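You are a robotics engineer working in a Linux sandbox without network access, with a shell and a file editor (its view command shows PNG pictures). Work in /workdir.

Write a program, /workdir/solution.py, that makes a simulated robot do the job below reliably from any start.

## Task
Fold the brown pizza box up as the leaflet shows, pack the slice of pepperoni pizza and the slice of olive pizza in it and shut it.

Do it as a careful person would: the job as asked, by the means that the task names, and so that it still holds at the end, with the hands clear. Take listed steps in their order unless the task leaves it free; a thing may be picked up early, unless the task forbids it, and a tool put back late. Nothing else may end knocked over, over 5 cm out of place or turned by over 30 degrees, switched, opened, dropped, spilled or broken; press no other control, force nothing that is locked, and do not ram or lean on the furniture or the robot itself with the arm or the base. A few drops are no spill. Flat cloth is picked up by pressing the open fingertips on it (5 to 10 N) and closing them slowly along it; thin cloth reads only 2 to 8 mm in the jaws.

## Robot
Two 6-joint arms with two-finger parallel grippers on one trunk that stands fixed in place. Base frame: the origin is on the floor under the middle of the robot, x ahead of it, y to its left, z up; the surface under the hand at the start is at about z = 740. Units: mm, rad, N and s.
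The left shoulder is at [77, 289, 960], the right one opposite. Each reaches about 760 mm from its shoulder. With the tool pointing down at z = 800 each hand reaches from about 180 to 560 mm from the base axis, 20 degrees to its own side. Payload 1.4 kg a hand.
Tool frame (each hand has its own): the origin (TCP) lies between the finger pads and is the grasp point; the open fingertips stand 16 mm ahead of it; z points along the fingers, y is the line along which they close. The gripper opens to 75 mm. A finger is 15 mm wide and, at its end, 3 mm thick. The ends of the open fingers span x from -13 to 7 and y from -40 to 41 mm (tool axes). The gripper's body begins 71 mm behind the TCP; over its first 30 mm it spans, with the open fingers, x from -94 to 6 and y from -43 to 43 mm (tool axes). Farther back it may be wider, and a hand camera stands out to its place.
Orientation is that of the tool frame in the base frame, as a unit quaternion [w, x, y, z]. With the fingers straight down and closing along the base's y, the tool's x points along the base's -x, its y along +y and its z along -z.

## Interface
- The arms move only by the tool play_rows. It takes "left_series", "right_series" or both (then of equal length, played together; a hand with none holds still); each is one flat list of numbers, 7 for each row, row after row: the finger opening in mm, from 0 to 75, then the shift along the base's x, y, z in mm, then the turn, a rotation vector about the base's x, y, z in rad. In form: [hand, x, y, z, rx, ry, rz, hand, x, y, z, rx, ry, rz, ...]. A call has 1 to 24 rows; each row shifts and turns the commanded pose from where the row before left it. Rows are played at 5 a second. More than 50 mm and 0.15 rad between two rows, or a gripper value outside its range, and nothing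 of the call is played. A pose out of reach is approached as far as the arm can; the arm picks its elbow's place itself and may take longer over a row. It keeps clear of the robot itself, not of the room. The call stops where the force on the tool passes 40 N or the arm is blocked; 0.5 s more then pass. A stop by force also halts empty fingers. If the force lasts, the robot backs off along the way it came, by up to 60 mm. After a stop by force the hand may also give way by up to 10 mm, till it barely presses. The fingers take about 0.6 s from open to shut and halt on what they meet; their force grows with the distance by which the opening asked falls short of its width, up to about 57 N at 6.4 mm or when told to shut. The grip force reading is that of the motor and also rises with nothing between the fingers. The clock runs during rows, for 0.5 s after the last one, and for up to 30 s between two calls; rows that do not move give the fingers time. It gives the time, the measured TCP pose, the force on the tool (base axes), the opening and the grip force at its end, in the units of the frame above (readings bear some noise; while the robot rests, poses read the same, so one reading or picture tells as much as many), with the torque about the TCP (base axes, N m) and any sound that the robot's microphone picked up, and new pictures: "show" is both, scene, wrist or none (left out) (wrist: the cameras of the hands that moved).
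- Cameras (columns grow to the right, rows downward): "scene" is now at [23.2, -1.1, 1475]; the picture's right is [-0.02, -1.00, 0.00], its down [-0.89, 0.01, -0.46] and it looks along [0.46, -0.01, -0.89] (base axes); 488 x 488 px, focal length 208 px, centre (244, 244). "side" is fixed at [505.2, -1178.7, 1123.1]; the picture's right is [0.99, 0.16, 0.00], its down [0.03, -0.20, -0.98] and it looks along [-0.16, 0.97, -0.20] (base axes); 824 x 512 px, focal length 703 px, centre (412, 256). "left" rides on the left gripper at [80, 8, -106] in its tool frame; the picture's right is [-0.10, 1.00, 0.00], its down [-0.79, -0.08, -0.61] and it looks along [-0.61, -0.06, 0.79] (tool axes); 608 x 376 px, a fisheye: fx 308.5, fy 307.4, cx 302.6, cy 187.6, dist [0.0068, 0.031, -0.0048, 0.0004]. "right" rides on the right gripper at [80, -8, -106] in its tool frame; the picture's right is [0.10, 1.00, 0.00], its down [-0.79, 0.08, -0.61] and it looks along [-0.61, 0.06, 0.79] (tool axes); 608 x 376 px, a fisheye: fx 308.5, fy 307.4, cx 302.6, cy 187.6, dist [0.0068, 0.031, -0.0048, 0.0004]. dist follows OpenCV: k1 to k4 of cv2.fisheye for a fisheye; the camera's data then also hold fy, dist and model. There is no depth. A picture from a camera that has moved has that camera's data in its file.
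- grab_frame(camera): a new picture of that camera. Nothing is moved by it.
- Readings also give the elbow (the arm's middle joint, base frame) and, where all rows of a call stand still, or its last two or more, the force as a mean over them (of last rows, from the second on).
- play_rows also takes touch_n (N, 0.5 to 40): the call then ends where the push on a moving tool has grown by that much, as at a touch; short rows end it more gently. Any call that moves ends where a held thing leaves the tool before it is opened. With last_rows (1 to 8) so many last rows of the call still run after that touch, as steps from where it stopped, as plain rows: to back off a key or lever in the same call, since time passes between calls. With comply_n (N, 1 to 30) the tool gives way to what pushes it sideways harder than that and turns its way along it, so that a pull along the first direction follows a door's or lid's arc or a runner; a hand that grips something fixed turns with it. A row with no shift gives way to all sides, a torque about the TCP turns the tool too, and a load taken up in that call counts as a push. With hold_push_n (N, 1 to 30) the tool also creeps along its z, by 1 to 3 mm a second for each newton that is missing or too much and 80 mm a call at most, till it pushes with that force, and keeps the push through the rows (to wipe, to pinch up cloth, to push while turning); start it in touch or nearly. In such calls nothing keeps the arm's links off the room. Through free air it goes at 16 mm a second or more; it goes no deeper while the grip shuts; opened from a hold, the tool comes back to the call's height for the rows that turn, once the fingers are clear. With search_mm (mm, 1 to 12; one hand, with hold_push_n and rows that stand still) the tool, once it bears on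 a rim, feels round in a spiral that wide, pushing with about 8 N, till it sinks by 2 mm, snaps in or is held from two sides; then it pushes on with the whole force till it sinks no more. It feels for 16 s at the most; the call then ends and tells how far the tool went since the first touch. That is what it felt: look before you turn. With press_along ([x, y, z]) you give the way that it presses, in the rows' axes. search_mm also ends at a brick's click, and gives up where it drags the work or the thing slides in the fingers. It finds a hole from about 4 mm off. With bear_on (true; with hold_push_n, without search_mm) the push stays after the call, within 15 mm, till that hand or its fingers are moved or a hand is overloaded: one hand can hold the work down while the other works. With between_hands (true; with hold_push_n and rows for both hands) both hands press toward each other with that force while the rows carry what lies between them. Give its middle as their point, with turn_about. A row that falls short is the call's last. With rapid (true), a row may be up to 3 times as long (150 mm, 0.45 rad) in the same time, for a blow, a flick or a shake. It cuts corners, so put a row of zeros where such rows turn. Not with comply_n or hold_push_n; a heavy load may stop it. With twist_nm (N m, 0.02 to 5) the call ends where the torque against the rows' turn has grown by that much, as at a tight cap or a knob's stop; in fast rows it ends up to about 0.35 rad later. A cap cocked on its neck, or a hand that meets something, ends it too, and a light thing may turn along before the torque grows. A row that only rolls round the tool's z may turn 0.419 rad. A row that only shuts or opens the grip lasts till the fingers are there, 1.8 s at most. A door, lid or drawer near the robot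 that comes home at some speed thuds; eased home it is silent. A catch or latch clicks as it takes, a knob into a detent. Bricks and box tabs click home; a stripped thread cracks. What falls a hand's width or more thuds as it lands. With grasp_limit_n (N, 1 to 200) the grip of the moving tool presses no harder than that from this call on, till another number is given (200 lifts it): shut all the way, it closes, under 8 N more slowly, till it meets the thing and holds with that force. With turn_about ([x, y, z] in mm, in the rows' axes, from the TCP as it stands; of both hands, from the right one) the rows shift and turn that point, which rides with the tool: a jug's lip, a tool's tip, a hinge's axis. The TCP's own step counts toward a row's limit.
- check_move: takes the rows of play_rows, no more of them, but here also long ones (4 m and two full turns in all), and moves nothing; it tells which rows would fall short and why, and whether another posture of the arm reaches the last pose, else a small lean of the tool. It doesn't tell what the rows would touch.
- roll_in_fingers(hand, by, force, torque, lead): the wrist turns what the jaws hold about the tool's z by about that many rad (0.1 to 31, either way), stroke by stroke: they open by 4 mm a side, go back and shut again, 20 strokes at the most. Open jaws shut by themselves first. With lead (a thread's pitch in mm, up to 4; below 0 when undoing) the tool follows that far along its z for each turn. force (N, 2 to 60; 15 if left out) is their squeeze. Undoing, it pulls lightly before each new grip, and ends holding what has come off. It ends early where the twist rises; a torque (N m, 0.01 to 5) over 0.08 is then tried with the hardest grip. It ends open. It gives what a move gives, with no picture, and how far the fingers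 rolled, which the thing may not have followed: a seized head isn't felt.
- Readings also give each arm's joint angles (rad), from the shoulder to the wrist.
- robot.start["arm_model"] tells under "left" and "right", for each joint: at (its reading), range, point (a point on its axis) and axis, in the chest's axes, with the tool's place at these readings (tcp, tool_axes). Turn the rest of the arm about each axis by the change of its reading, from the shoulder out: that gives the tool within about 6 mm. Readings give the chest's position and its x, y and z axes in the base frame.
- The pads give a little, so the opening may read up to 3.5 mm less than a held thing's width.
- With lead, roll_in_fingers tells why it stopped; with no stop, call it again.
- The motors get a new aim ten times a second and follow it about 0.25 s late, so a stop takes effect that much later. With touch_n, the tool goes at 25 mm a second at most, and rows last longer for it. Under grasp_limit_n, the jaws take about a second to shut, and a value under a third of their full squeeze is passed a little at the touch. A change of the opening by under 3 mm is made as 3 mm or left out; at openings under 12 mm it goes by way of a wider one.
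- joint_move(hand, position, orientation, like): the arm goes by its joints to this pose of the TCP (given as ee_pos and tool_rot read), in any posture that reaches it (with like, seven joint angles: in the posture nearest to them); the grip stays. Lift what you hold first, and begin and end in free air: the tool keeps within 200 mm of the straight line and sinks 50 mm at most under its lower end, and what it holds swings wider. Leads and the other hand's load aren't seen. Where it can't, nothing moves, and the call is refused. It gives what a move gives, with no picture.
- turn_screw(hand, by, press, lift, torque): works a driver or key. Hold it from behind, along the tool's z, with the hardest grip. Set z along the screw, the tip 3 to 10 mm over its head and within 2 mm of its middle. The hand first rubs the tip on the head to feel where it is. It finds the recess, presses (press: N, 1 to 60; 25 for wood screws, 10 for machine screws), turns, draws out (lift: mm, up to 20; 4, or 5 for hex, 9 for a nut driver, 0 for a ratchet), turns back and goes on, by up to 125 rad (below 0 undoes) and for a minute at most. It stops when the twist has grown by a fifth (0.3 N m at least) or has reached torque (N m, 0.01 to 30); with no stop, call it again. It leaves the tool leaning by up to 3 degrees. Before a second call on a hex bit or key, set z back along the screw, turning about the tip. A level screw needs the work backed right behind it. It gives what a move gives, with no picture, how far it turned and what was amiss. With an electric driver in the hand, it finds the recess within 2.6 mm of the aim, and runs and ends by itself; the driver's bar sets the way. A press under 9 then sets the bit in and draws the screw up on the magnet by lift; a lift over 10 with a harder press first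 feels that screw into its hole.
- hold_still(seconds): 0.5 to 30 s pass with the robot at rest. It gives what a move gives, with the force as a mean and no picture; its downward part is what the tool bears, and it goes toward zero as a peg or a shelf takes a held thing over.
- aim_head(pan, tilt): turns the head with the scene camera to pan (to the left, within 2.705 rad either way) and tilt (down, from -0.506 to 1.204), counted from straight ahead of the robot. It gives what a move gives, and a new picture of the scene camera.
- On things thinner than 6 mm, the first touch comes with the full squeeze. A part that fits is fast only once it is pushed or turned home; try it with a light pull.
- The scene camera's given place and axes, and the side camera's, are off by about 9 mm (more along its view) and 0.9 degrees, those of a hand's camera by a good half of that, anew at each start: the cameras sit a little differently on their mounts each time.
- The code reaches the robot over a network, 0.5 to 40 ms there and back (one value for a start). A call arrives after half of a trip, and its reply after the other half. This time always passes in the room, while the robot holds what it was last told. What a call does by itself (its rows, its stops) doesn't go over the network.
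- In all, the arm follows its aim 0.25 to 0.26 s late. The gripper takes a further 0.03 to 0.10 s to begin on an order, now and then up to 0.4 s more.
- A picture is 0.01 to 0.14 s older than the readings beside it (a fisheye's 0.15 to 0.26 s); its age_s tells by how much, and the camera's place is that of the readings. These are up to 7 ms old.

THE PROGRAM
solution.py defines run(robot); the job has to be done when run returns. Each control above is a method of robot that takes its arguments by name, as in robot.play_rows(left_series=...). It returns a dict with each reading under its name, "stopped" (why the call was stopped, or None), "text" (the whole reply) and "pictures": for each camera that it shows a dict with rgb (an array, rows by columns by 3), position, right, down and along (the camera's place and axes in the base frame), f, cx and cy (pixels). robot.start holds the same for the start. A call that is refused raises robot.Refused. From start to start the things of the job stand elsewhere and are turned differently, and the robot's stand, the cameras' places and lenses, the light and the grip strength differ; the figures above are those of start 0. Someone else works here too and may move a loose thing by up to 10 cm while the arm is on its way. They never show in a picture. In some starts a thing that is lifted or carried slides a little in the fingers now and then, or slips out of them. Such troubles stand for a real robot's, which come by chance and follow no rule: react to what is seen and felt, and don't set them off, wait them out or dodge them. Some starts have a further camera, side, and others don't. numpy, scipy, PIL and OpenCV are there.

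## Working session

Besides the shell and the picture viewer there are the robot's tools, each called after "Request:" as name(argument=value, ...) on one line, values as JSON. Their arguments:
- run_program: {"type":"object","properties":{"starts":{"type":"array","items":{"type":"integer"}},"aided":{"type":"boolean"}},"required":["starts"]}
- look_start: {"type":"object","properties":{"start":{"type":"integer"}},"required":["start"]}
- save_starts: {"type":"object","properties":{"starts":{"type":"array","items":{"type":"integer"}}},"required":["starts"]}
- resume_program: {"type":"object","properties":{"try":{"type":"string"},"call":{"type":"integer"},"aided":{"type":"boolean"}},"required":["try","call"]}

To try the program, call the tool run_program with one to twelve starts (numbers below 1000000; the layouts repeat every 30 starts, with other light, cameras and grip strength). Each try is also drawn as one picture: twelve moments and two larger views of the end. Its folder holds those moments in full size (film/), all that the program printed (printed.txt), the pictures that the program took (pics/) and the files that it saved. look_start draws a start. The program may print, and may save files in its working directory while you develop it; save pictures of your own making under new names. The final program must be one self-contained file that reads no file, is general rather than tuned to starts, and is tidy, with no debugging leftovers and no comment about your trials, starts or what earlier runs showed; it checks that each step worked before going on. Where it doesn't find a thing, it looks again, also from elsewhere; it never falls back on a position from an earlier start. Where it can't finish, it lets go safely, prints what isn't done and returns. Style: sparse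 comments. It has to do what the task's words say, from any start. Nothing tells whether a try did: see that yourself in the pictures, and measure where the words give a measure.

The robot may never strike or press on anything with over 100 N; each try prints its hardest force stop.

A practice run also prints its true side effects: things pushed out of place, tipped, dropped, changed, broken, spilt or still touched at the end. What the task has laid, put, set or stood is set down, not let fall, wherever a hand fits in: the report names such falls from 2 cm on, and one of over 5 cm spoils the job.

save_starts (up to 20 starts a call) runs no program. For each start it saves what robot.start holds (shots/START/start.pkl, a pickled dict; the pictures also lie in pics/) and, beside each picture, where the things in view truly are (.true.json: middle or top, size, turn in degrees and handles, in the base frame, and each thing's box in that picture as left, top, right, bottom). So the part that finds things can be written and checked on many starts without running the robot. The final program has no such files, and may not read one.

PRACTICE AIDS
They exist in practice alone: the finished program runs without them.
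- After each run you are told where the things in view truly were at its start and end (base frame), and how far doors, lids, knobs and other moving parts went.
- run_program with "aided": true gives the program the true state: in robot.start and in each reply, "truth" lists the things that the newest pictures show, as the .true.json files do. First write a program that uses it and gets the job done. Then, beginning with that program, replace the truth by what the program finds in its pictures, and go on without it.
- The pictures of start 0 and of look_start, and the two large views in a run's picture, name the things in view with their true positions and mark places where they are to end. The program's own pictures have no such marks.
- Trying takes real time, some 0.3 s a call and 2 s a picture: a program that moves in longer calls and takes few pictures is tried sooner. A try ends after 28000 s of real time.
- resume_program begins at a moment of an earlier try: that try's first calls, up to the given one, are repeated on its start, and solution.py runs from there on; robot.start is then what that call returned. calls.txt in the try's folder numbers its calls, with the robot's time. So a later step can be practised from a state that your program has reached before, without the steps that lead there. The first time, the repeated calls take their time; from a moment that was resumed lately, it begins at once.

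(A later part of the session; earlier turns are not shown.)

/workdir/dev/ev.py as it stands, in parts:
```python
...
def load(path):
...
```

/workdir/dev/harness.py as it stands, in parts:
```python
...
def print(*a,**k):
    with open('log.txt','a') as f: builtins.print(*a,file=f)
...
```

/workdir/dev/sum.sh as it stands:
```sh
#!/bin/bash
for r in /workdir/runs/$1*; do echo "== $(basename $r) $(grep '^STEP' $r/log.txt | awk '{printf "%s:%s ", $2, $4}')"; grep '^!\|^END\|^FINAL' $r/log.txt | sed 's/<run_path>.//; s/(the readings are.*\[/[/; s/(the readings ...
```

```bash
cd /workdir && cat src/e_moves.py
```

```text
class Pose:
    """Fingertips, tool axes and opening in some frame, and the force and torque to press with."""

    def __init__(self, p, r, opening=0.0, force=(0, 0, 0), torque=(0, 0, 0)):
        self.p, self.r, self.opening, self.push = p, r, opening, vec(*force, *torque)

    def off(self, shift, opening=None):
        return Pose(self.p + shift, self.r, self.opening if opening is None else opening)

    def at(self, place):
        r = turn(Z, place[2])
        return Pose(vec(*place[:2], TABLE + CARD / 2) + r @ self.p, r @ self.r, self.opening,
                    r @ self.push[:3], r @ self.push[3:])


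def upward(angle, sign=1):
    return vec(0, sign * np.cos(rad(angle)), np.sin(rad(angle)))


def along_folds(sign, lengths, angles):
    """A point on the outer face of the front (-1) or back (1) row of panels, and the way it folds."""
    sums = np.cumsum(angles)
    normal = upward(sums[-1] + 90, sign)
    point = sum(length * upward(angle, sign) for length, angle in zip(lengths, sums))
    return sign * 91.5 * Y + point - normal * CARD / 2, normal


def on_inner(front, top, inner, reach):
    return along_folds(-1, (48.2, 6.8, reach), (front, top, inner))


def on_lid(back, lid, reach):
    return along_folds(1, (48.2, reach), (back, lid))


def on_flap(lid, flap, reach):
    return along_folds(1, (48.2, 173.1, reach), (90, lid, flap))


class Creaser:
    """One finger pins the card beside a crease while the other raises the panel beyond it."""

    def __init__(self, hinge, along, flip, pitch):
        _, point, self.out, _ = PANELS[hinge]
        self.axis, self.pitch = cross(self.out, Z), pitch
        self.point = point + along * self.axis + (6 * abs(np.sin(rad(pitch))) - CARD / 2) * Z
        self.heading = deg(np.arctan2(self.axis[1], self.axis[0])) + flip
        self.cost = abs(pitch) + abs(along) / 20

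    @classmethod
    def ways(cls, hinge):
        return [cls(hinge, *way) for way in grid((-30, 0, 30), (0, 180), (-10, 0, 10, 20))]

    def pose(self, lean, width, back, height=CARD, opening=None, press=0, roll=0, pull=0, share=1):
        r = attitude(self.heading, self.out * lean, self.pitch)
        half = r[:, 1] * np.sign(r[:, 1] @ self.out) * (width / 2 + 1.25)
        return Pose(self.point - back * self.out + height * Z + half, r,
                    width if opening is None else opening, -press * Z - pull * self.out,
                    cross(half * share, press * Z) + roll * self.axis)

    def views(self):
        """From straight above, a low fold looks like none; it shows better from beyond its edge."""
        return [Viewer(self.pose(0, 75, back, 75), back / 8) for back in (-20, 0, 22, 60)]

    def keys(self):
        return [self.pose(5.5, 75, 22, 75), self.pose(5.5, 75, 22, press=18, share=0),
                self.pose(-33, 62, 20, press=23, roll=270, pull=3),
                self.pose(-33, 50, 46, press=23, roll=250, pull=3),
                self.pose(-25, 28, 46, press=23, roll=-60, pull=3)]


class Sweeper:
    """The shut fingertips swing an ear in; only their very end touches it, low down."""

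    EDGES = unit(grid((0, -0.88), (-0.25, 0.25), [-1]))

    def __init__(self, hinge, side_frame, heading, twist, lean):
        self.hinge, self.frame = hinge, side_frame
        self.heading, self.twist, self.lean = heading, twist, lean
        self.path = [self.pose(angle) for angle in np.linspace(-12, EAR_FOLD, 5)]
        self.cost = np.mean([deg(np.arccos(-pose.r[2, 2])) for pose in self.path]) / 3 + abs(twist) / 60

    @classmethod
    def ways(cls, hinge, folds):
        frame = panel_frames(None, folds)[PANELS[hinge][0]]
        return [cls(hinge, frame, *way, lean) for way in grid(range(0, 360, 30), range(-90, 91, 45))
                for lean in ((0, 0), (0, 16), (0, -16), (0, -32), (-18, 0))]

    def pose(self, angle, force=1.4):
        _, point, out, _ = PANELS[self.hinge]
        (p, r), axis = self.frame, cross(out, Z)
        ear = r @ turn(axis, rad(angle))
        tool = attitude(self.heading + self.twist * angle / EAR_FOLD, self.lean)
        ahead = unit(r @ turn(axis, rad(max(angle, 15)))[:, 2] * vec(1, 1, 0))
        for _ in range(2):
            edge = max(self.EDGES @ tool.T, key=ahead.dot)
            over = np.arcsin(edge @ ahead) + rad(np.interp(angle, [45, 120], [3, -8]))
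            tool = turn(unit(cross(ahead, edge)), max(0, over)) @ tool
        behind = CARD / 2 + np.abs(ear[:, 2] @ tool) @ vec(6, 2.5, 0)
        tip = p + r @ vec(99.5 * self.hinge[1], point[1], 0) + 46 * ear @ out - behind * ear[:, 2]
        return Pose(tip, tool, force=force * ear[:, 2])

    def hover(self, angle):
        return self.pose(angle).off(vec(16 * self.hinge[1], 0, 70))

    def keys(self):
        return [self.hover(-12), *self.path]


class Presser:
    """The shut fingertips press on one spot."""

    LEANS = [(0, 0)] + [size * turn(Z, rad(angle))[:2, 0] for size in (18, 36)
                        for angle in range(0, 360, 45)]

    def __init__(self, spot, heading, lean, cost):
        self.pose, self.cost = Pose(spot, attitude(heading, lean), force=-20 * Z), cost + norm(lean) / 12

    @classmethod
    def ways(cls, hinge, front_flat):
        spots = [(0, -40), (0, 40), *grid((-60, 0, 60), (170, 240, -175)[:2 + front_flat])]
        return [cls(vec(*spot, 2), heading, lean, norm(spot - PANELS[hinge][1][:2]) / 60)
                for spot in spots for heading in range(0, 360, 60) for lean in cls.LEANS]

    def keys(self):
        return [self.pose]


class Pincher:
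    """Grips a side wall, or the doubled front wall, from above."""

    def __init__(self, wall, along, flip, lean):
        self.wall, self.along, self.flip, self.lean = wall, along, flip, lean
        self.cost = abs(lean) / 10

    @classmethod
    def ways(cls, walls):
        return [cls(wall, *way) for wall in walls
                for way in grid((-35, 0, 35), (0, 180), (-30, -15, 0, 15, 30))]

    def pose(self, height, opening=0.0, force=(0, 0, 0), wall=None, aside=0):
        wall = wall or self.wall
        _, point, out, _ = PANELS[wall]
        axis = np.abs(cross(out, Z))
        p = point + axis * self.along + out * (aside - 3.4 * (wall == "front")) + height * Z
        return Pose(p, attitude(90 * axis[1] + self.flip, axis * self.lean), opening, force)

    def keys(self):
        return [self.pose(72, 45), self.pose(14)]


class SideHolder(Pincher):
    """Holds first one side wall, then the other, upright while the front wall is rolled."""

    @classmethod
    def ways(cls):
        ways = [cls(("side", -1), *way) for way in grid((22, 30, 38, 45, 55), (0, 180), (5, 15, 25, 33, 40))]
        for way in ways:
            way.cost = abs(way.lean - 15) / 10 + abs(way.along - 40) / 20
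        return [way for way in ways if way.along + way.lean < (72 if way.flip else 40)]

    def keys(self):
        press, far = (0, -3, -20), ("side", 1)
        return [self.pose(28), *[self.pose(4, 0, press)] * 3, self.pose(72, 45),
                self.pose(72, 45, wall=far), *[self.pose(4, 0, press, far)] * 3]


class Crosswise:
    """A hand whose jaws open along the box, so that its pads lie along the cross creases."""

    OFFSETS, PITCHES, USUAL = (-40, -20, 0, 20), (0, 10, 20, 30), (0, 0)

    def __init__(self, offset, flip, pitch):
        self.offset, self.flip, self.pitch = offset, flip, -pitch if flip else pitch
        self.cost = abs(offset - self.USUAL[0]) / 15 + abs(pitch - self.USUAL[1]) / 5 + flip / 60

    @classmethod
    def ways(cls):
        return [cls(*way) for way in grid(cls.OFFSETS, (0, 180), cls.PITCHES)]

    def pose(self, point, lean, width=0.0, finger=0, force=(0, 0, 0), squeeze=0):
        """The front (-1) or the back (1) fingertip at a point."""
        half = finger * width / 2 * upward(-lean)
        p = point + self.offset * X - half + 6 * abs(np.sin(rad(self.pitch))) * upward(90 - lean)
        return Pose(p, attitude(self.flip, (0, lean), self.pitch), width - squeeze, force,
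                    cross(half, Z * force[2]))


class Roller(Crosswise):
    """Raises the front wall and rolls the inner wall over the ears."""

    OFFSETS, PITCHES, USUAL = (-42, -22, 0, 20), (5, 15, 22, 29, 36), (-22, 15)

    @property
    def tab(self):
        return 2.7 * (abs(self.offset) > 30)

    def under(self, y, z, force=(0, 0, 0)):
        return self.pose(vec(0, y - self.tab, z), -36, force=force)

    def raising(self, angle):
        edge, normal = on_inner(angle, 8, 7, 44.5 + self.tab)
        return self.pose(edge - 12.5 * upward(max(angle + 15, 63), -1) - 2.5 * Y,
                         np.interp(angle, [10, 60], [-36, -30]),
                         force=2.3 * normal + np.interp(angle, [10, 50], [2, 0]) * Y)

    def rolling(self, top, inner, reach, lean, force, width=None, squeeze=0):
        point, normal = on_inner(90.5, top, inner, reach)
        jaws = upward(-lean)
        point = point - 2.5 * jaws * (normal @ jaws > 0) - 1.5 * upward(90 - lean)
        width = width or max((point[1] + 92.9) / jaws[1], 8.4)
        return self.pose(point, lean, width, 1, normal * force if np.isscalar(force) else force, squeeze)

    def rolled(self, angle):
        top = min(angle - 13, 97)
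        return self.rolling(top, angle - top, np.interp(angle, [60, 100], [32, 39]),
                            np.interp(angle, [60, 100, 160], [-38, -30, 3]),
                            vec(0, 6, -4) + np.interp(angle, [100, 160], [0, 1]) * vec(0, -3, 2))

    def squeezing(self, lean, opening):
        return self.pose(vec(0, -92.9 + max(opening, 9) / 2, 14), lean, opening, force=(0, 1, -1))

    def keys(self):
        bent = self.rolling(46, 16, 32, -38, (0, 0, -7))
        return [self.under(-208, 6), self.raising(50), self.raising(90), bent, bent, bent,
                self.rolled(110), self.rolled(160), self.rolled(160).off(60 * Z, 35)]


class Latcher:
    """The shut fingertips lie across the ridge of the front wall and press on it."""

    def __init__(self, along, heading, lean):
        self.along, self.r = along, attitude(heading, (-lean, 0))
        self.cost = abs(along) / 15 + abs(heading % 180 - 90) / 15 + lean / 5

    @classmethod
    def ways(cls):
        return [cls(*way) for way in grid((-30, 0, 30), (50, 90, 130, 230, 270, 310), (0, 12, 24))]

    def ridge(self, height, force=0):
        return Pose(vec(self.along, -86.5, 51.5 + height), self.r, force=-force * Z)

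    def keys(self):
        return [self.ridge(30), self.ridge(0, 22)]


class Tilter(Crosswise):
    """Grips the front wall, tips the lid off the table, and holds the box down."""

    USUAL = -20, 10

    def grip(self, tilt=0, force=0):
        point = turn(X, rad(tilt)) @ vec(0, 3.5, 24) - 91.5 * Y
        return self.pose(point, -tilt, force=-force * Z)

    def keys(self):
        return [self.grip().off(50 * Z, 45), self.grip(9, 5), *[self.grip(0, 15)] * 3]


class Lifter(Crosswise):
    """The shut fingers lift the end of the lid, which raises the back wall."""

    OFFSETS, PITCHES = (-40, -20, 0, 20, 40), (-15, 0, 10, 20, 30)

    def under(self, y, z):
        return self.pose(vec(0, y, z), 35)

    def raising(self, back, lid=6):
        edge, normal = on_lid(back, lid, 173)
        return self.pose(edge - 14 * upward(max(back + lid, 62)) + 2.5 * Y,
                         np.interp(back, [30, 90], [35, 24]), force=1.2 * normal)

    def keys(self):
        return [self.under(365, 50), self.under(335, 8), *map(self.raising, (30, 60, 90))]


class Lowerer(Lifter):
    """Brings the lid over, and then backs the box up."""

    def lowering(self, lid):
        point, normal = on_lid(90, lid, np.interp(lid, [6, 40], [159, 105]))
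        return self.pose(point + 2.5 * Y, np.interp(lid, [6, 40], [24, 35]), force=2 * normal)

    def backing(self, force=0):
        return self.pose(vec(0, 95.5, 41), 35, force=-force * Y)

    def keys(self):
        return [self.raising(22).off(45 * upward(55)), self.raising(90), self.lowering(30),
                *[self.lowering(60)] * 2, *[self.backing(4)] * 3]


class Tucker(Crosswise):
    """Holds the front wall's ridge, tucks the flap in behind it and presses the lid down."""

    USUAL = 0, 5

    def holding(self):
        return self.pose(vec(0, -88, 49.6), -50, 9, 1, (0, 3.5, -18))

    def tucking(self, lid, flap, force):
        point, normal = on_flap(lid, flap, 24)
        pose = self.pose(point, -30, 34, -1)
        return Pose(pose.p, pose.r, 34, force * normal)

    def pressing(self, height, force=0):
        return self.pose(vec(0, -65, 49.6 + height), -15, force=-force * Z)

    def keys(self):
        return [*[self.holding()] * 4, self.tucking(57, 55, 0).off(vec(0, 0, 30)),
                self.tucking(64, 80, 2.5), self.tucking(79, 101, 4), self.pressing(0, 6)]


class Server:
    """Takes a slice by its cut sides, next to its centre of weight, and lays it in the box."""

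    def __init__(self, flip, pitch, lean, berth=None, cost=0):
        self.grip, self.berth = (flip, pitch, lean), berth
        self.r = attitude(flip - 90, (lean, 0), pitch)
        low = 3 + 4 * abs(np.sin(rad(pitch))) + 14 * abs(np.sin(rad(lean)))
        self.p = vec(0, 5 + pitch / 6 if flip else 11 - pitch / 6, low - CARD / 2)
        self.cost = cost or abs(pitch) / 8 + lean ** 2 / 16 + flip / 120

    @classmethod
    def ways(cls):
        return [cls(*way) for way in grid((0, 180), range(-20, 51, 10), range(-16, 17, 4))]

    def pose(self, place, floor, opening):
        """In the frame in which the slice has that place."""
        spin = turn(Z, place[2])
        return Pose(vec(*place[:2], floor) + spin @ self.p, spin @ self.r, opening)

    def hover(self, floor):
        return self.pose(np.zeros(3), floor + 12, 70).off(-55 * self.r[:, 2])

    def keys(self):
        if self.berth is None:
            return [self.hover(BOARD[2]), *(self.pose(np.zeros(3), floor, 70) for floor in (BOARD[2], 85))]
        return [self.pose(self.berth, floor, 56) for floor in (CARD, 85)]


class Raker:
    """The parted fingertips draw a far slice nearer; x points from the shoulder to the slice."""

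    def __init__(self, beyond, pull, pitch):
        self.beyond, self.pull, self.pitch, self.cost = beyond, pull, pitch, pitch / 4

    def pose(self, share, height):
        return Pose(self.beyond * X + share * self.pull + height * Z, attitude(0, pitch=self.pitch), 24)

    def keys(self):
        return [self.pose(0, 70), self.pose(0, 17), self.pose(1, 17), self.pose(1, 70)]


class Dragger:
    """The open fingertips press on the flat blank and slide it."""

    def __init__(self, spot, heading, pitch):
        self.spot, self.r, self.cost = spot, attitude(heading, pitch=pitch), pitch / 8

    @classmethod
    def ways(cls):
        return [cls(vec(*spot, 0), *way) for spot in grid((-35, 0, 35), (-35, 35))
                for way in grid(range(0, 360, 45), (0, 15, 30))]

    def pose(self, height, force=(0, 0, 0)):
        return Pose(self.spot + height * Z, self.r, 75, force)

    def keys(self):
        return [self.pose(72), self.pose(2, -8 * Z)]


class Viewer:
    """The hand's camera looks down at a spot."""

    def __init__(self, pose, cost):
        self.pose, self.cost = pose, cost

    @classmethod
    def ways(cls, spot, distances):
        tools = [(attitude(heading, lean), norm(lean) / 8)
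                 for heading in range(0, 360, 30) for lean in Presser.LEANS]
        return [cls(Pose(spot + r @ vec(0.42 * far - 28, 0, -far), r, 75), cost + far / 40)
                for r, cost in tools for far in distances if r[2] @ vec(0.4, 0, -0.92) > 0.7]

    def keys(self):
        return [self.pose]
```

```bash
cd /workdir && for s in 0 8 26 2; do echo == $s; grep -n "be[+-]=\|^STEP\|back=" runs/066_start$s/log.txt | sed 's/^[0-9]*: *//; s/ [lr]\[.*|//' | awk '/^STEP 5/{f=1} /^STEP 14/{f=0} f' | cut -c1-80 | grep -v "^L" | tr '\n' ';' | sed 's/ [0-9]* -\?[0-9]* 7[45][0-9] -\?[0-9.]* [0-9]*;/;/g; s/ call [0-9]* [0-9]*s cpu[0-9]*[^;]*//g'; echo; done
```

```text
== 0
STEP 5;385 fold_ear:1956 s+=70 be+=172;386 fold_ear:1959 be+=92;STEP 6;414 fold_ear:1956 s-=66 be-=172;415 fold_ear:1959 be-=91;STEP 7;STEP 8;STEP 9;STEP 10;530 stroke:1914 be+=90 w+=65;STEP 11;STEP 12;609 stroke:1926 flap=61 be-=90;STEP 13;633 raise_back:2073 back=-2;641 raise_back:2088 back=1;FINAL s+=90 fe+=90 be+=89 s-=89 fe-=91 be-=89 front=90 top=87 inner=94 w+=94 w-=;
== 8
STEP 5;261 fold_ear:1956 s+=71 be+=171;262 fold_ear:1959 be+=89;STEP 6;292 fold_ear:1956 be-=172;293 fold_ear:1959 be-=91;STEP 7;STEP 8;STEP 9;STEP 10;STEP 11;STEP 12;STEP 13;515 raise_back:2073 back=-2;524 park:1127 back=15;554 park:1127 back=24;583 park:1127 top=88 back=26;
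== 26
STEP 5;255 fold_ear:1956 s+=68 be+=172;256 fold_ear:1959 be+=90;STEP 6;290 fold_ear:1956 s-=65 be-=172;291 fold_ear:1959 be-=92;STEP 7;STEP 8;STEP 9;STEP 10;STEP 11;STEP 12;STEP 13;536 raise_back:2073 back=-2;546 park:1127 back=30;
== 2
STEP 5;311 fold_ear:1956 s+=65 be+=172;312 fold_ear:1959 be+=91;313 park:1127 be+=90;STEP 6;346 fold_ear:1956 s-=68 be-=172;347 fold_ear:1959 be-=90;STEP 7;STEP 8;STEP 9;STEP 10;STEP 11;STEP 12;STEP 13;620 raise_back:2073 back=-2;630 park:1127 back=31;
```

```bash
cd /workdir && rm -f dev/o.png; python3 - <<'E'
import cv2,numpy as np,pickle,glob
a=cv2.imread('runs/066_start0/v/0651_left.jpg');b=cv2.imread('runs/066_start0/v/0646_right.jpg')
cv2.imwrite('dev/o.png',np.vstack([cv2.resize(a,None,fx=1.7,fy=1.7,interpolation=cv2.INTER_CUBIC),cv2.resize(b,None,fx=1.7,fy=1.7,interpolation=cv2.INTER_CUBIC)]))
for run,lo,hi in (('066_start0',480,660),('066_start8',380,590),('066_start26',385,550),('066_start2',430,635)):
  print(run)
  for f in sorted(glob.glob(f'runs/{run}/v/*.pkl')):
    r=pickle.load(open(f,'rb'))
    if lo<r['n']<hi and (('back ear',1) in r['live'] or ('back ear',-1) in r['live']) and r['cam']!='scene':
        print(r['n'],[r['live'].get(h) for h in (('back ear',1),('back ear',-1),('side',1),('side',-1),'back','lid')],end='; ')
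E
```

```text
066_start0
487 [90.1, 90.3, 90.3, 88.7, 0.0, -0.0]; 492 [90.1, 90.3, 90.3, 88.7, 0.0, -0.0]; 503 [90.1, 90.3, 90.2, 89.3, 0.0, -0.0]; 508 [90.1, 90.3, 90.2, 89.3, 0.0, -0.0]; 516 [90.1, 90.2, 90.2, 89.3, -0.0, 0.0]; 524 [90.1, 90.2, 90.2, 89.2, -0.0, 0.0]; 535 [90.0, 90.0, 90.2, 89.2, -0.0, 0.0]; 545 [90.0, 89.9, 90.2, 89.2, -0.0, 0.0]; 554 [90.0, 89.9, 90.2, 89.2, -0.0, 0.0]; 560 [90.0, 89.9, 90.2, 89.2, -0.0, 0.0]; 568 [90.0, 89.9, 90.1, 89.2, -0.0, 0.0]; 577 [90.0, 89.9, 90.1, 89.2, -0.0, 0.0]; 585 [89.9, 89.9, 90.1, 89.2, -0.0, 0.0]; 591 [89.9, 89.9, 90.1, 89.2, -0.0, 0.0]; 596 [89.9, 89.9, 90.1, 89.2, -0.0, 0.0]; 603 [89.9, 89.9, 90.1, 89.2, -0.0, 0.0]; 612 [89.5, 89.5, 90.0, 89.2, -0.0, 0.0]; 621 [89.5, 89.5, 90.0, 89.2, -0.1, 0.0]; 627 [89.5, 89.5, 90.0, 89.2, -0.1, None]; 646 [89.4, 89.4, 90.0, 89.3, 0.8, None]; 651 [89.4, 89.4, 90.0, 89.3, 0.8, 15.7]; 656 [89.4, 89.4, 90.0, 89.3, 0.8, None]; 066_start8
381 [88.1, 89.8, 90.0, 88.7, 0.0, -0.0]; 387 [88.1, 89.8, 90.0, 88.7, 0.0, None]; 398 [88.1, 89.8, 90.0, 89.2, -0.0, 0.0]; 404 [88.1, 89.8, 90.0, 89.2, -0.0, 0.0]; 409 [88.1, 89.7, 90.0, 89.2, -0.0, 0.0]; 419 [88.0, 89.5, 89.9, 89.2, -0.0, 0.0]; 430 [88.0, 89.5, 89.9, 89.2, -0.0, 0.0]; 437 [88.0, 89.5, 89.9, 89.2, -0.0, 0.0]; 443 [88.0, 89.5, 89.9, 89.2, -0.0, 0.0]; 451 [88.0, 89.4, 89.9, 89.2, -0.0, 0.0]; 462 [88.0, 89.4, 89.9, 89.2, -0.0, 0.0]; 469 [87.9, 89.4, 89.9, 89.2, -0.0, 0.0]; 474 [87.9, 89.4, 89.9, 89.2, -0.0, 0.0]; 481 [87.9, 89.4, 89.9, 89.2, -0.0, 0.0]; 492 [87.7, 89.2, 89.8, 89.2, -0.0, 0.0]; 500 [87.6, 89.2, 89.8, 89.2, -0.0, 0.0]; 507 [87.6, 89.2, 89.8, 89.2, -0.0, None]; 527 [87.7, 89.2, 89.8, 89.3, 14.7, None]; 532 [87.7, 89.2, 89.8, 89.3, 14.7, 14.6]; 538 [87.7, 89.2, 89.8, 89.3, 14.7, None]; 557 [87.9, 89.1, 89.8, 89.3, None, 16.4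]; 562 [87.9, 89.1, 89.8, 89.3, 23.6, 16.4]; 568 [87.9, 89.1, 89.8, 89.3, 23.6, None]; 586 [88.1, 89.1, 89.8, 89.3, 25.9, None]; 066_start26
388 [88.7, 90.8, 90.7, 88.6, 0.0, -0.0]; 393 [88.7, 90.8, 90.7, 88.6, 0.0, None]; 404 [88.7, 90.8, 89.2, 89.2, -0.0, -0.0]; 409 [88.7, 90.8, 89.2, 89.2, -0.0, -0.0]; 417 [88.7, 90.8, 89.2, 89.2, -0.1, 0.1]; 425 [88.7, 90.8, 89.2, 89.2, -0.0, 0.0]; 436 [88.7, 90.8, 89.2, 89.2, -0.0, 0.0]; 445 [88.7, 90.7, 89.2, 89.2, -0.0, 0.0]; 451 [88.7, 90.7, 89.2, 89.2, -0.0, None]; 459 [88.7, 90.7, 89.6, 89.2, -0.0, None]; 463 [88.7, 90.7, 89.6, 89.2, -0.0, 0.0]; 471 [88.7, 90.7, 89.6, 89.2, -0.0, 0.0]; 479 [88.7, 90.7, 89.6, 89.1, -0.0, 0.0]; 490 [88.7, 90.7, 89.6, 89.1, -0.0, 0.0]; 499 [88.6, 90.7, 89.6, 89.1, -0.0, 0.0]; 504 [88.6, 90.7, 89.6, 89.1, -0.0, 0.0]; 512 [88.6, 90.7, 89.6, 89.1, -0.0, 0.0]; 523 [88.6, 90.7, 89.5, 89.1, -0.0, 0.0]; 529 [88.6, 90.7, 89.5, 89.1, -0.0, None]; 549 [88.9, 90.6, 89.5, 89.2, 29.8, -0.5]; 066_start2
432 [89.3, 89.5, 90.1, 88.5, 0.0, -0.0]; 437 [89.3, 89.5, 90.1, 88.5, 0.0, -0.0]; 448 [89.3, 89.5, 89.2, 89.2, -0.0, 0.0]; 453 [89.3, 89.5, 89.2, 89.2, -0.0, 0.0]; 459 [89.3, 89.5, 89.2, 89.2, -0.0, 0.0]; 470 [89.2, 89.3, 89.2, 89.2, -0.0, 0.0]; 481 [89.2, 89.2, 89.2, 89.2, -0.0, 0.0]; 492 [89.1, 89.0, 89.2, 89.2, -0.0, 0.0]; 503 [89.1, 89.0, 89.2, 89.2, -0.0, 0.0]; 512 [89.1, 89.0, 89.2, 89.2, -0.0, 0.0]; 519 [89.1, 89.0, 89.2, 89.2, -0.0, 0.0]; 524 [89.1, 89.0, 89.2, 89.2, -0.0, 0.0]; 539 [89.1, 89.0, 89.2, 89.7, -0.2, 0.1]; 543 [89.1, 89.0, 89.2, 89.7, -0.2, 0.1]; 551 [89.1, 89.0, 89.2, 89.7, -0.0, 0.0]; 562 [89.1, 89.0, 89.2, 89.7, -0.0, 0.0]; 568 [89.1, 89.0, 89.2, 89.7, -0.0, 0.0]; 573 [89.1, 89.0, 89.2, 89.7, -0.0, 0.0]; 585 [89.0, 89.0, 89.2, 89.7, 0.1, -0.1]; 589 [89.0, 89.0, None, None, 0.1, -0.1]; 597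 [89.0, 89.0, None, None, -0.0, 0.0]; 608 [89.0, 88.9, None, None, -0.0, 0.0]; 614 [89.0, 88.9, 89.2, 89.7, -0.0, 0.0]; 633 [89.4, 89.4, 89.3, 89.6, 30.6, -0.4]; 
```

View /workdir/dev/o.png

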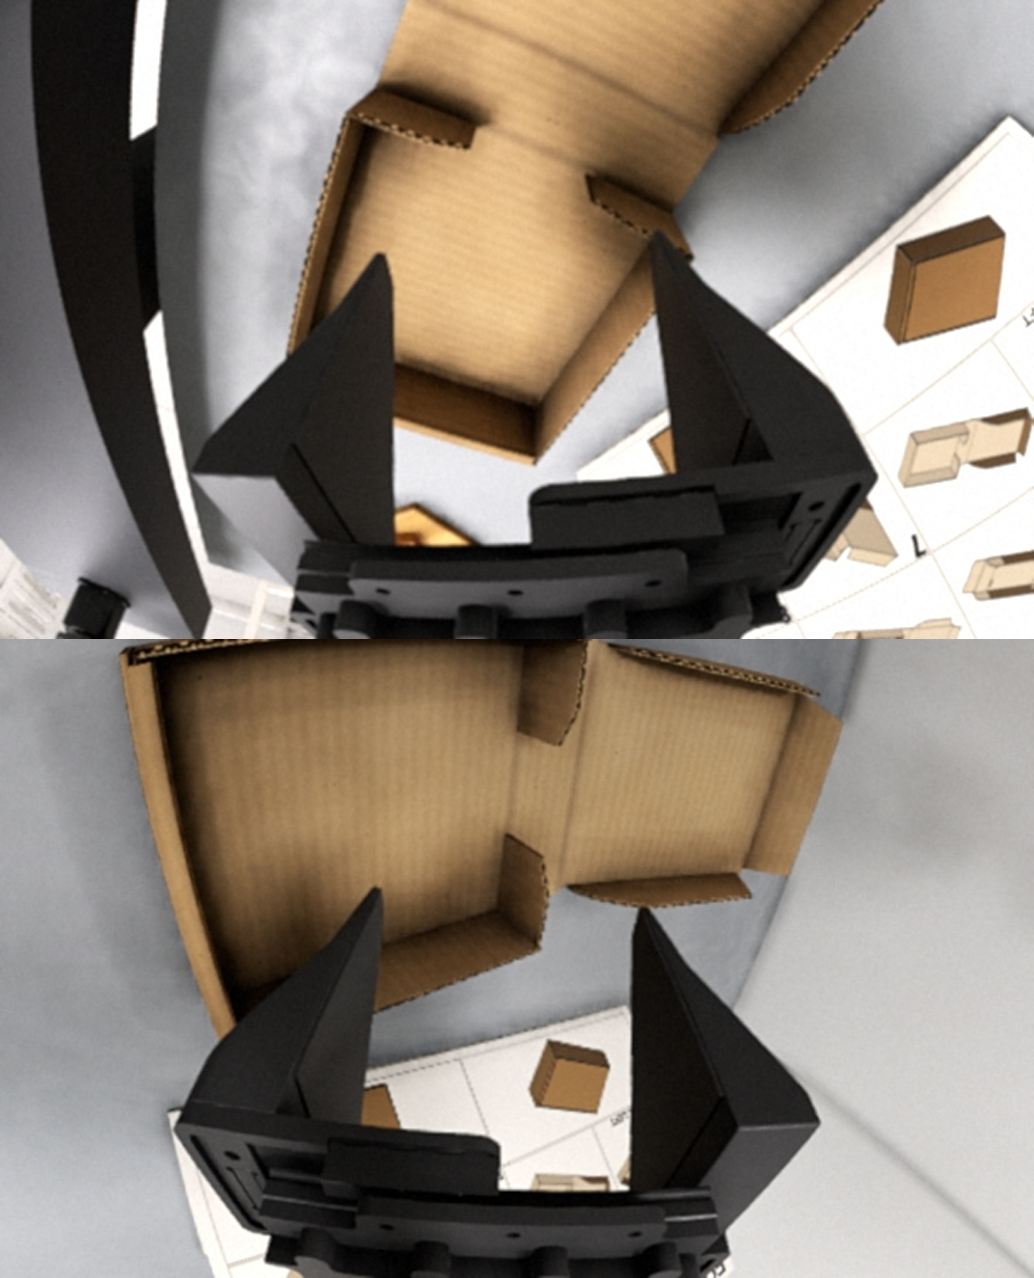

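```bash
cd /workdir && cat src/f_plan.py; sed -n '/^def outline\|^CARD\|^PANELS/,$p' src/a_geo.py | sed -n '1,70p' | grep -v "^$" | tail -60
```

```text
def worth(margin):
    """How good it is to have so many millimetres to spare."""
    return np.where(margin > -5, -np.maximum(20 - margin, 0) ** 2 / 16, -np.inf)


def stacked(ways):
    """The key poses of several ways as arrays: ways by keys."""
    keys = [way.keys() for way in ways]
    return [np.array([[getattr(pose, name) for pose in row] for row in keys], float)
            for name in ("p", "r", "opening", "push")]


def spun(places):
    return Rotation.from_rotvec(places[:, 2:] * Z).as_matrix()


class Planner:
    """Chooses which hand does what, in which way, and where the box has to lie for it."""

    def __init__(self, rig):
        self.rig, self.caution = rig, 0

    def margins(self, arm, keys, places, cards=()):
        """The room that each way leaves at each place, and its planned and told joint angles."""
        p, r, opening, push = keys
        spin = spun(places)[:, None, None]
        origin = np.c_[places[:, :2], np.full(len(places), TABLE + CARD / 2)][:, None, None]
        p = origin + (spin @ p[..., None])[..., 0]
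        q, room = arm.solve(p, spin @ r)
        edge, outward = self.rig.edge
        on_table = np.where(push[..., 2] < -3, (edge - p) @ outward - opening / 2, 1e3)
        margin, told = np.minimum(room * 150, on_table).min(-1), q.copy()
        at, way = np.nonzero(margin > -5)
        if len(at):
            chain, radii, spin, tips = arm.chain, Chain.RADII, spin[at, 0], 0 if cards else 4
            push = (push[way].reshape(len(at), -1, 2, 3) @ spin.swapaxes(-1, -2)).reshape(len(at), -1, 6)
            aims = told[at, way] = q[at, way] + chain.torques(q[at, way], push) / STIFFNESS
            true = arm.balls(q[at, way], opening[way])
            margin[at, way] = np.minimum(margin[at, way], np.min([
                (np.minimum(aims - chain.low, chain.high - aims).min(-1) - 0.04) * 150,
                gap(chain.balls(aims, opening[way])[..., :-6, :], radii[:-6], TRUNK) - 10 - self.caution / 2,
                (gap(true[..., tips:, :], radii[tips:], self.rig.things.values()) - 3) * 1.5,
                gap(true[..., 4:, :], radii[4:], [TOP]) * 3,
                gap((true[..., 4:, :] - origin[at]) @ spin, radii[4:], cards) * 3], (0, 2)))
        return margin, q, told

    def footing(self, places):
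        """How far the box keeps from other things and from the table's edge at each place."""
        frames = list(panel_frames(None, self.rig.box.folds).values())
        points = np.array([frames[i][0] + frames[i][1] @ spot
                           for i, spot in zip(SAMPLES[0][::3], SAMPLES[1][::3])])
        edge, outward = self.rig.edge
        room = [gap(placed(places, points), 0, self.rig.things.values()) - 14,
                (edge - placed(places, np.zeros((1, 3)))[..., 0, :]) @ outward - 90]
        if (points[:, 2] > 20).any():
            room.append(placed(places, points[points[:, 2] > 20])[..., 0].min(-1) - 180)
        return np.min(room, 0)

    def pair(self, arms, keys, costs, found):
        """The best two ways that keep clear of each other: their worth and numbers."""
        picks, true, told = [], [], []
        for arm, key, cost, (margin, q, aims) in zip(arms, keys, costs, found):
            order = np.argsort(cost - worth(margin))[:(margin > -5).sum()]
            pick = np.r_[order[:12], order[12::len(order) // 24 + 1]]
            picks.append(pick)
            true.append(arm.balls(q[pick], key[2][pick]))
            told.append(arm.chain.balls(aims[pick], key[2][pick]))
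        apart = np.minimum(gap_between(told[0][:, None], told[1]) - 12 - self.caution,
                           gap_between(true[0][:, None], true[1]) - 4).min(-1)
        margin = np.minimum(apart, np.minimum.outer(found[0][0][picks[0]], found[1][0][picks[1]]))
        value = worth(margin) - np.add.outer(costs[0][picks[0]], costs[1][picks[1]])
        i, j = np.unravel_index(value.argmax(), value.shape)
        return value[i, j], (picks[0][i], picks[1][j])

    def choose(self, roles, walls=None, enough=-7, teams=None, moving=None):
        """The worth, arms and ways of a step, and the carry (or None) that has to come first."""
        rig, here = self.rig, self.rig.box.place
        teams = teams or [(rig.left, rig.right)[:len(roles)], (rig.right, rig.left)[:len(roles)]]
        keys = [stacked(ways) for ways in roles]
        costs = [np.array([way.cost for way in ways]) for ways in roles]
        costs = [cost - cost.min() + rig.random.random(len(cost)) * self.caution / 3 for cost in costs]
        cards = card_blocks({name: frame for name, frame in panel_frames(None, rig.box.folds).items()
                             if moving not in carried_by(name)})
        best = -np.inf, None, None, None

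        def consider(places, tolls):
            nonlocal best
            for arms in teams:
                found, bound = [], -tolls
                for arm, key, cost in zip(arms, keys, costs):
                    if bound.max() > best[0]:
                        found.append(self.margins(arm, key, places, cards))
                        bound = np.minimum(bound, (worth(found[-1][0]) - cost).max(1) - tolls)
                for i in np.argsort(-bound)[:10]:
                    if bound[i] <= best[0]:
                        break
                    if len(roles) == 1:
                        value, picks = bound[i], [(worth(found[0][0][i]) - costs[0]).argmax()]
                    else:
                        value, picks = self.pair(arms, keys, costs, [[v[i] for v in f] for f in found])
                        value -= tolls[i]
                    if value > best[0]:
                        carry = self.carry(places[i], walls) if tolls[i] else None
                        if carry or not tolls[i]:
                            best = value, arms, [ways[k] for ways, k in zip(roles, picks)], carry

        consider(here[None], np.zeros(1))
        if best[0] < enough and walls is not None:
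            turns = rad(np.arange(-60, 61, 10)) + here[2] * (abs(here[2]) > 1) if walls else [here[2]]
            places = grid(np.arange(280, 560, 20), np.arange(-200, 420, 25), turns)
            places += rig.random.uniform(-1, 1, places.shape) * vec(10, 12, 0.09 * bool(walls))
            places = places[self.footing(places) > 0]
            tolls = 5 + norm((places - here) * vec(1, 1, 150), axis=1) / 40
            for part in np.array_split(np.argsort(tolls), len(places) // 60 + 1):
                if len(part) and enough / 2 - tolls[part[0]] > best[0]:
                    consider(places[part], tolls[part])
        return best

    def rate(self, arm, ways, place):
        """The worth of each way at one place, and its joint angles."""
        margin, q, _ = self.margins(arm, stacked(ways), place[None])
        return worth(margin[0]) - [way.cost for way in ways], q[0]

    def carry(self, goal, walls):
        """An arm, a grip on a wall and a row of places that slide the box to a goal."""
        here, share = self.rig.box.place, np.linspace(0, 1, 9)[:, None]
        bows = np.r_[np.zeros((1, 3)), self.rig.random.normal(0, 1, (30, 3)) * vec(40, 40, 0.15)]
        bows = bows[np.argsort(norm(bows * vec(1, 1, 150), axis=1))]
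        paths = here + (goal - here) * share + bows[:, None] * np.sin(np.pi * share)
        room = self.footing(paths)
        ways = Pincher.ways(walls) if walls else Dragger.ways()
        keys, cost = stacked(ways), np.array([way.cost for way in ways])
        for path in paths[(room >= min(room[0, 0], 0) - 2).all(1)][:2]:
            marks = np.array([worth(self.margins(arm, keys, path[::2])[0].min(0)) - cost
                              for arm in self.rig.arms.values()])
            side, way = np.unravel_index(marks.argmax(), marks.shape)
            if marks.max() > -25:
                return list(self.rig.arms.values())[side], ways[way], path
        return None
CARD = 2.8
TIP = 16.0
EAR_FOLD = 168
JOINTS = [0, 1, 3, 4, 5, 6]
X, Y, Z = np.eye(3)
DOWN = np.diag([-1.0, 1.0, -1.0])
rad, deg, norm = np.radians, np.degrees, np.linalg.norm
class Failed(Exception):
    pass
class OutOfReach(Failed):
    pass
def vec(*values):
    return np.array(values, float)
def unit(v):
    return v / (norm(v, axis=-1, keepdims=True) + 1e-12)
def cross(a, b):
    a, b = np.asarray(a), np.asarray(b)
    return a[..., [1, 2, 0]] * b[..., [2, 0, 1]] - a[..., [2, 0, 1]] * b[..., [1, 2, 0]]
def dot(a, b):
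    return (a * b).sum(-1)
def turn(axis, angle):
    x, y, z = axis
    k = np.array([[0, -z, y], [z, 0, -x], [-y, x, 0.0]])
    return np.eye(3) + np.sin(angle) * k + (1 - np.cos(angle)) * k @ k
def rot_exp(v):
    angle = norm(v)
    return turn(v / angle, angle) if angle > 1e-12 else np.eye(3)
def rot_log(r):
    v = vec(r[2, 1] - r[1, 2], r[0, 2] - r[2, 0], r[1, 0] - r[0, 1]) / 2
    s, c = norm(v), (np.trace(r) - 1) / 2
    if c < -0.99:
        return Rotation.from_matrix(r).as_rotvec()
    return v if s < 1e-9 else v * np.arctan2(s, c) / s
def wrap(angle):
    return (angle + np.pi) % (2 * np.pi) - np.pi
def slope(radial, angle):
    return radial * np.sin(angle)[..., None] + Z * np.cos(angle)[..., None]
class Chain:
    """Nominal kinematics of one arm for stacks of poses; the end frame is at the fingertips."""
    UPPER, FORE, CRANK, WRIST = 264.0, 252.2, 0.2402, vec(-44.1, 0, -182.3)
    # Balls that cover the hand: place in the tool frame, radius, and the finger they ride on.
    HAND = np.array([[x, side * y, z, radius, side * rides] for x, y, z, radius, rides in [
        (0, 1, -6, 7, 1), (-14, 6, -45, 20, 1), (1, 53, -76, 12, 0), (-89, 53, -76, 12, 0),
        (-44, 38, -85, 26, 0), (-70, 0, -85, 26, 0), (-18, 0, -85, 26, 0), (-44, 0, -130, 30, 0),
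        (45, 0, -135, 10, 0), (87, 0, -139, 20, 0), (-44, 0, -182, 36, 0)]
```

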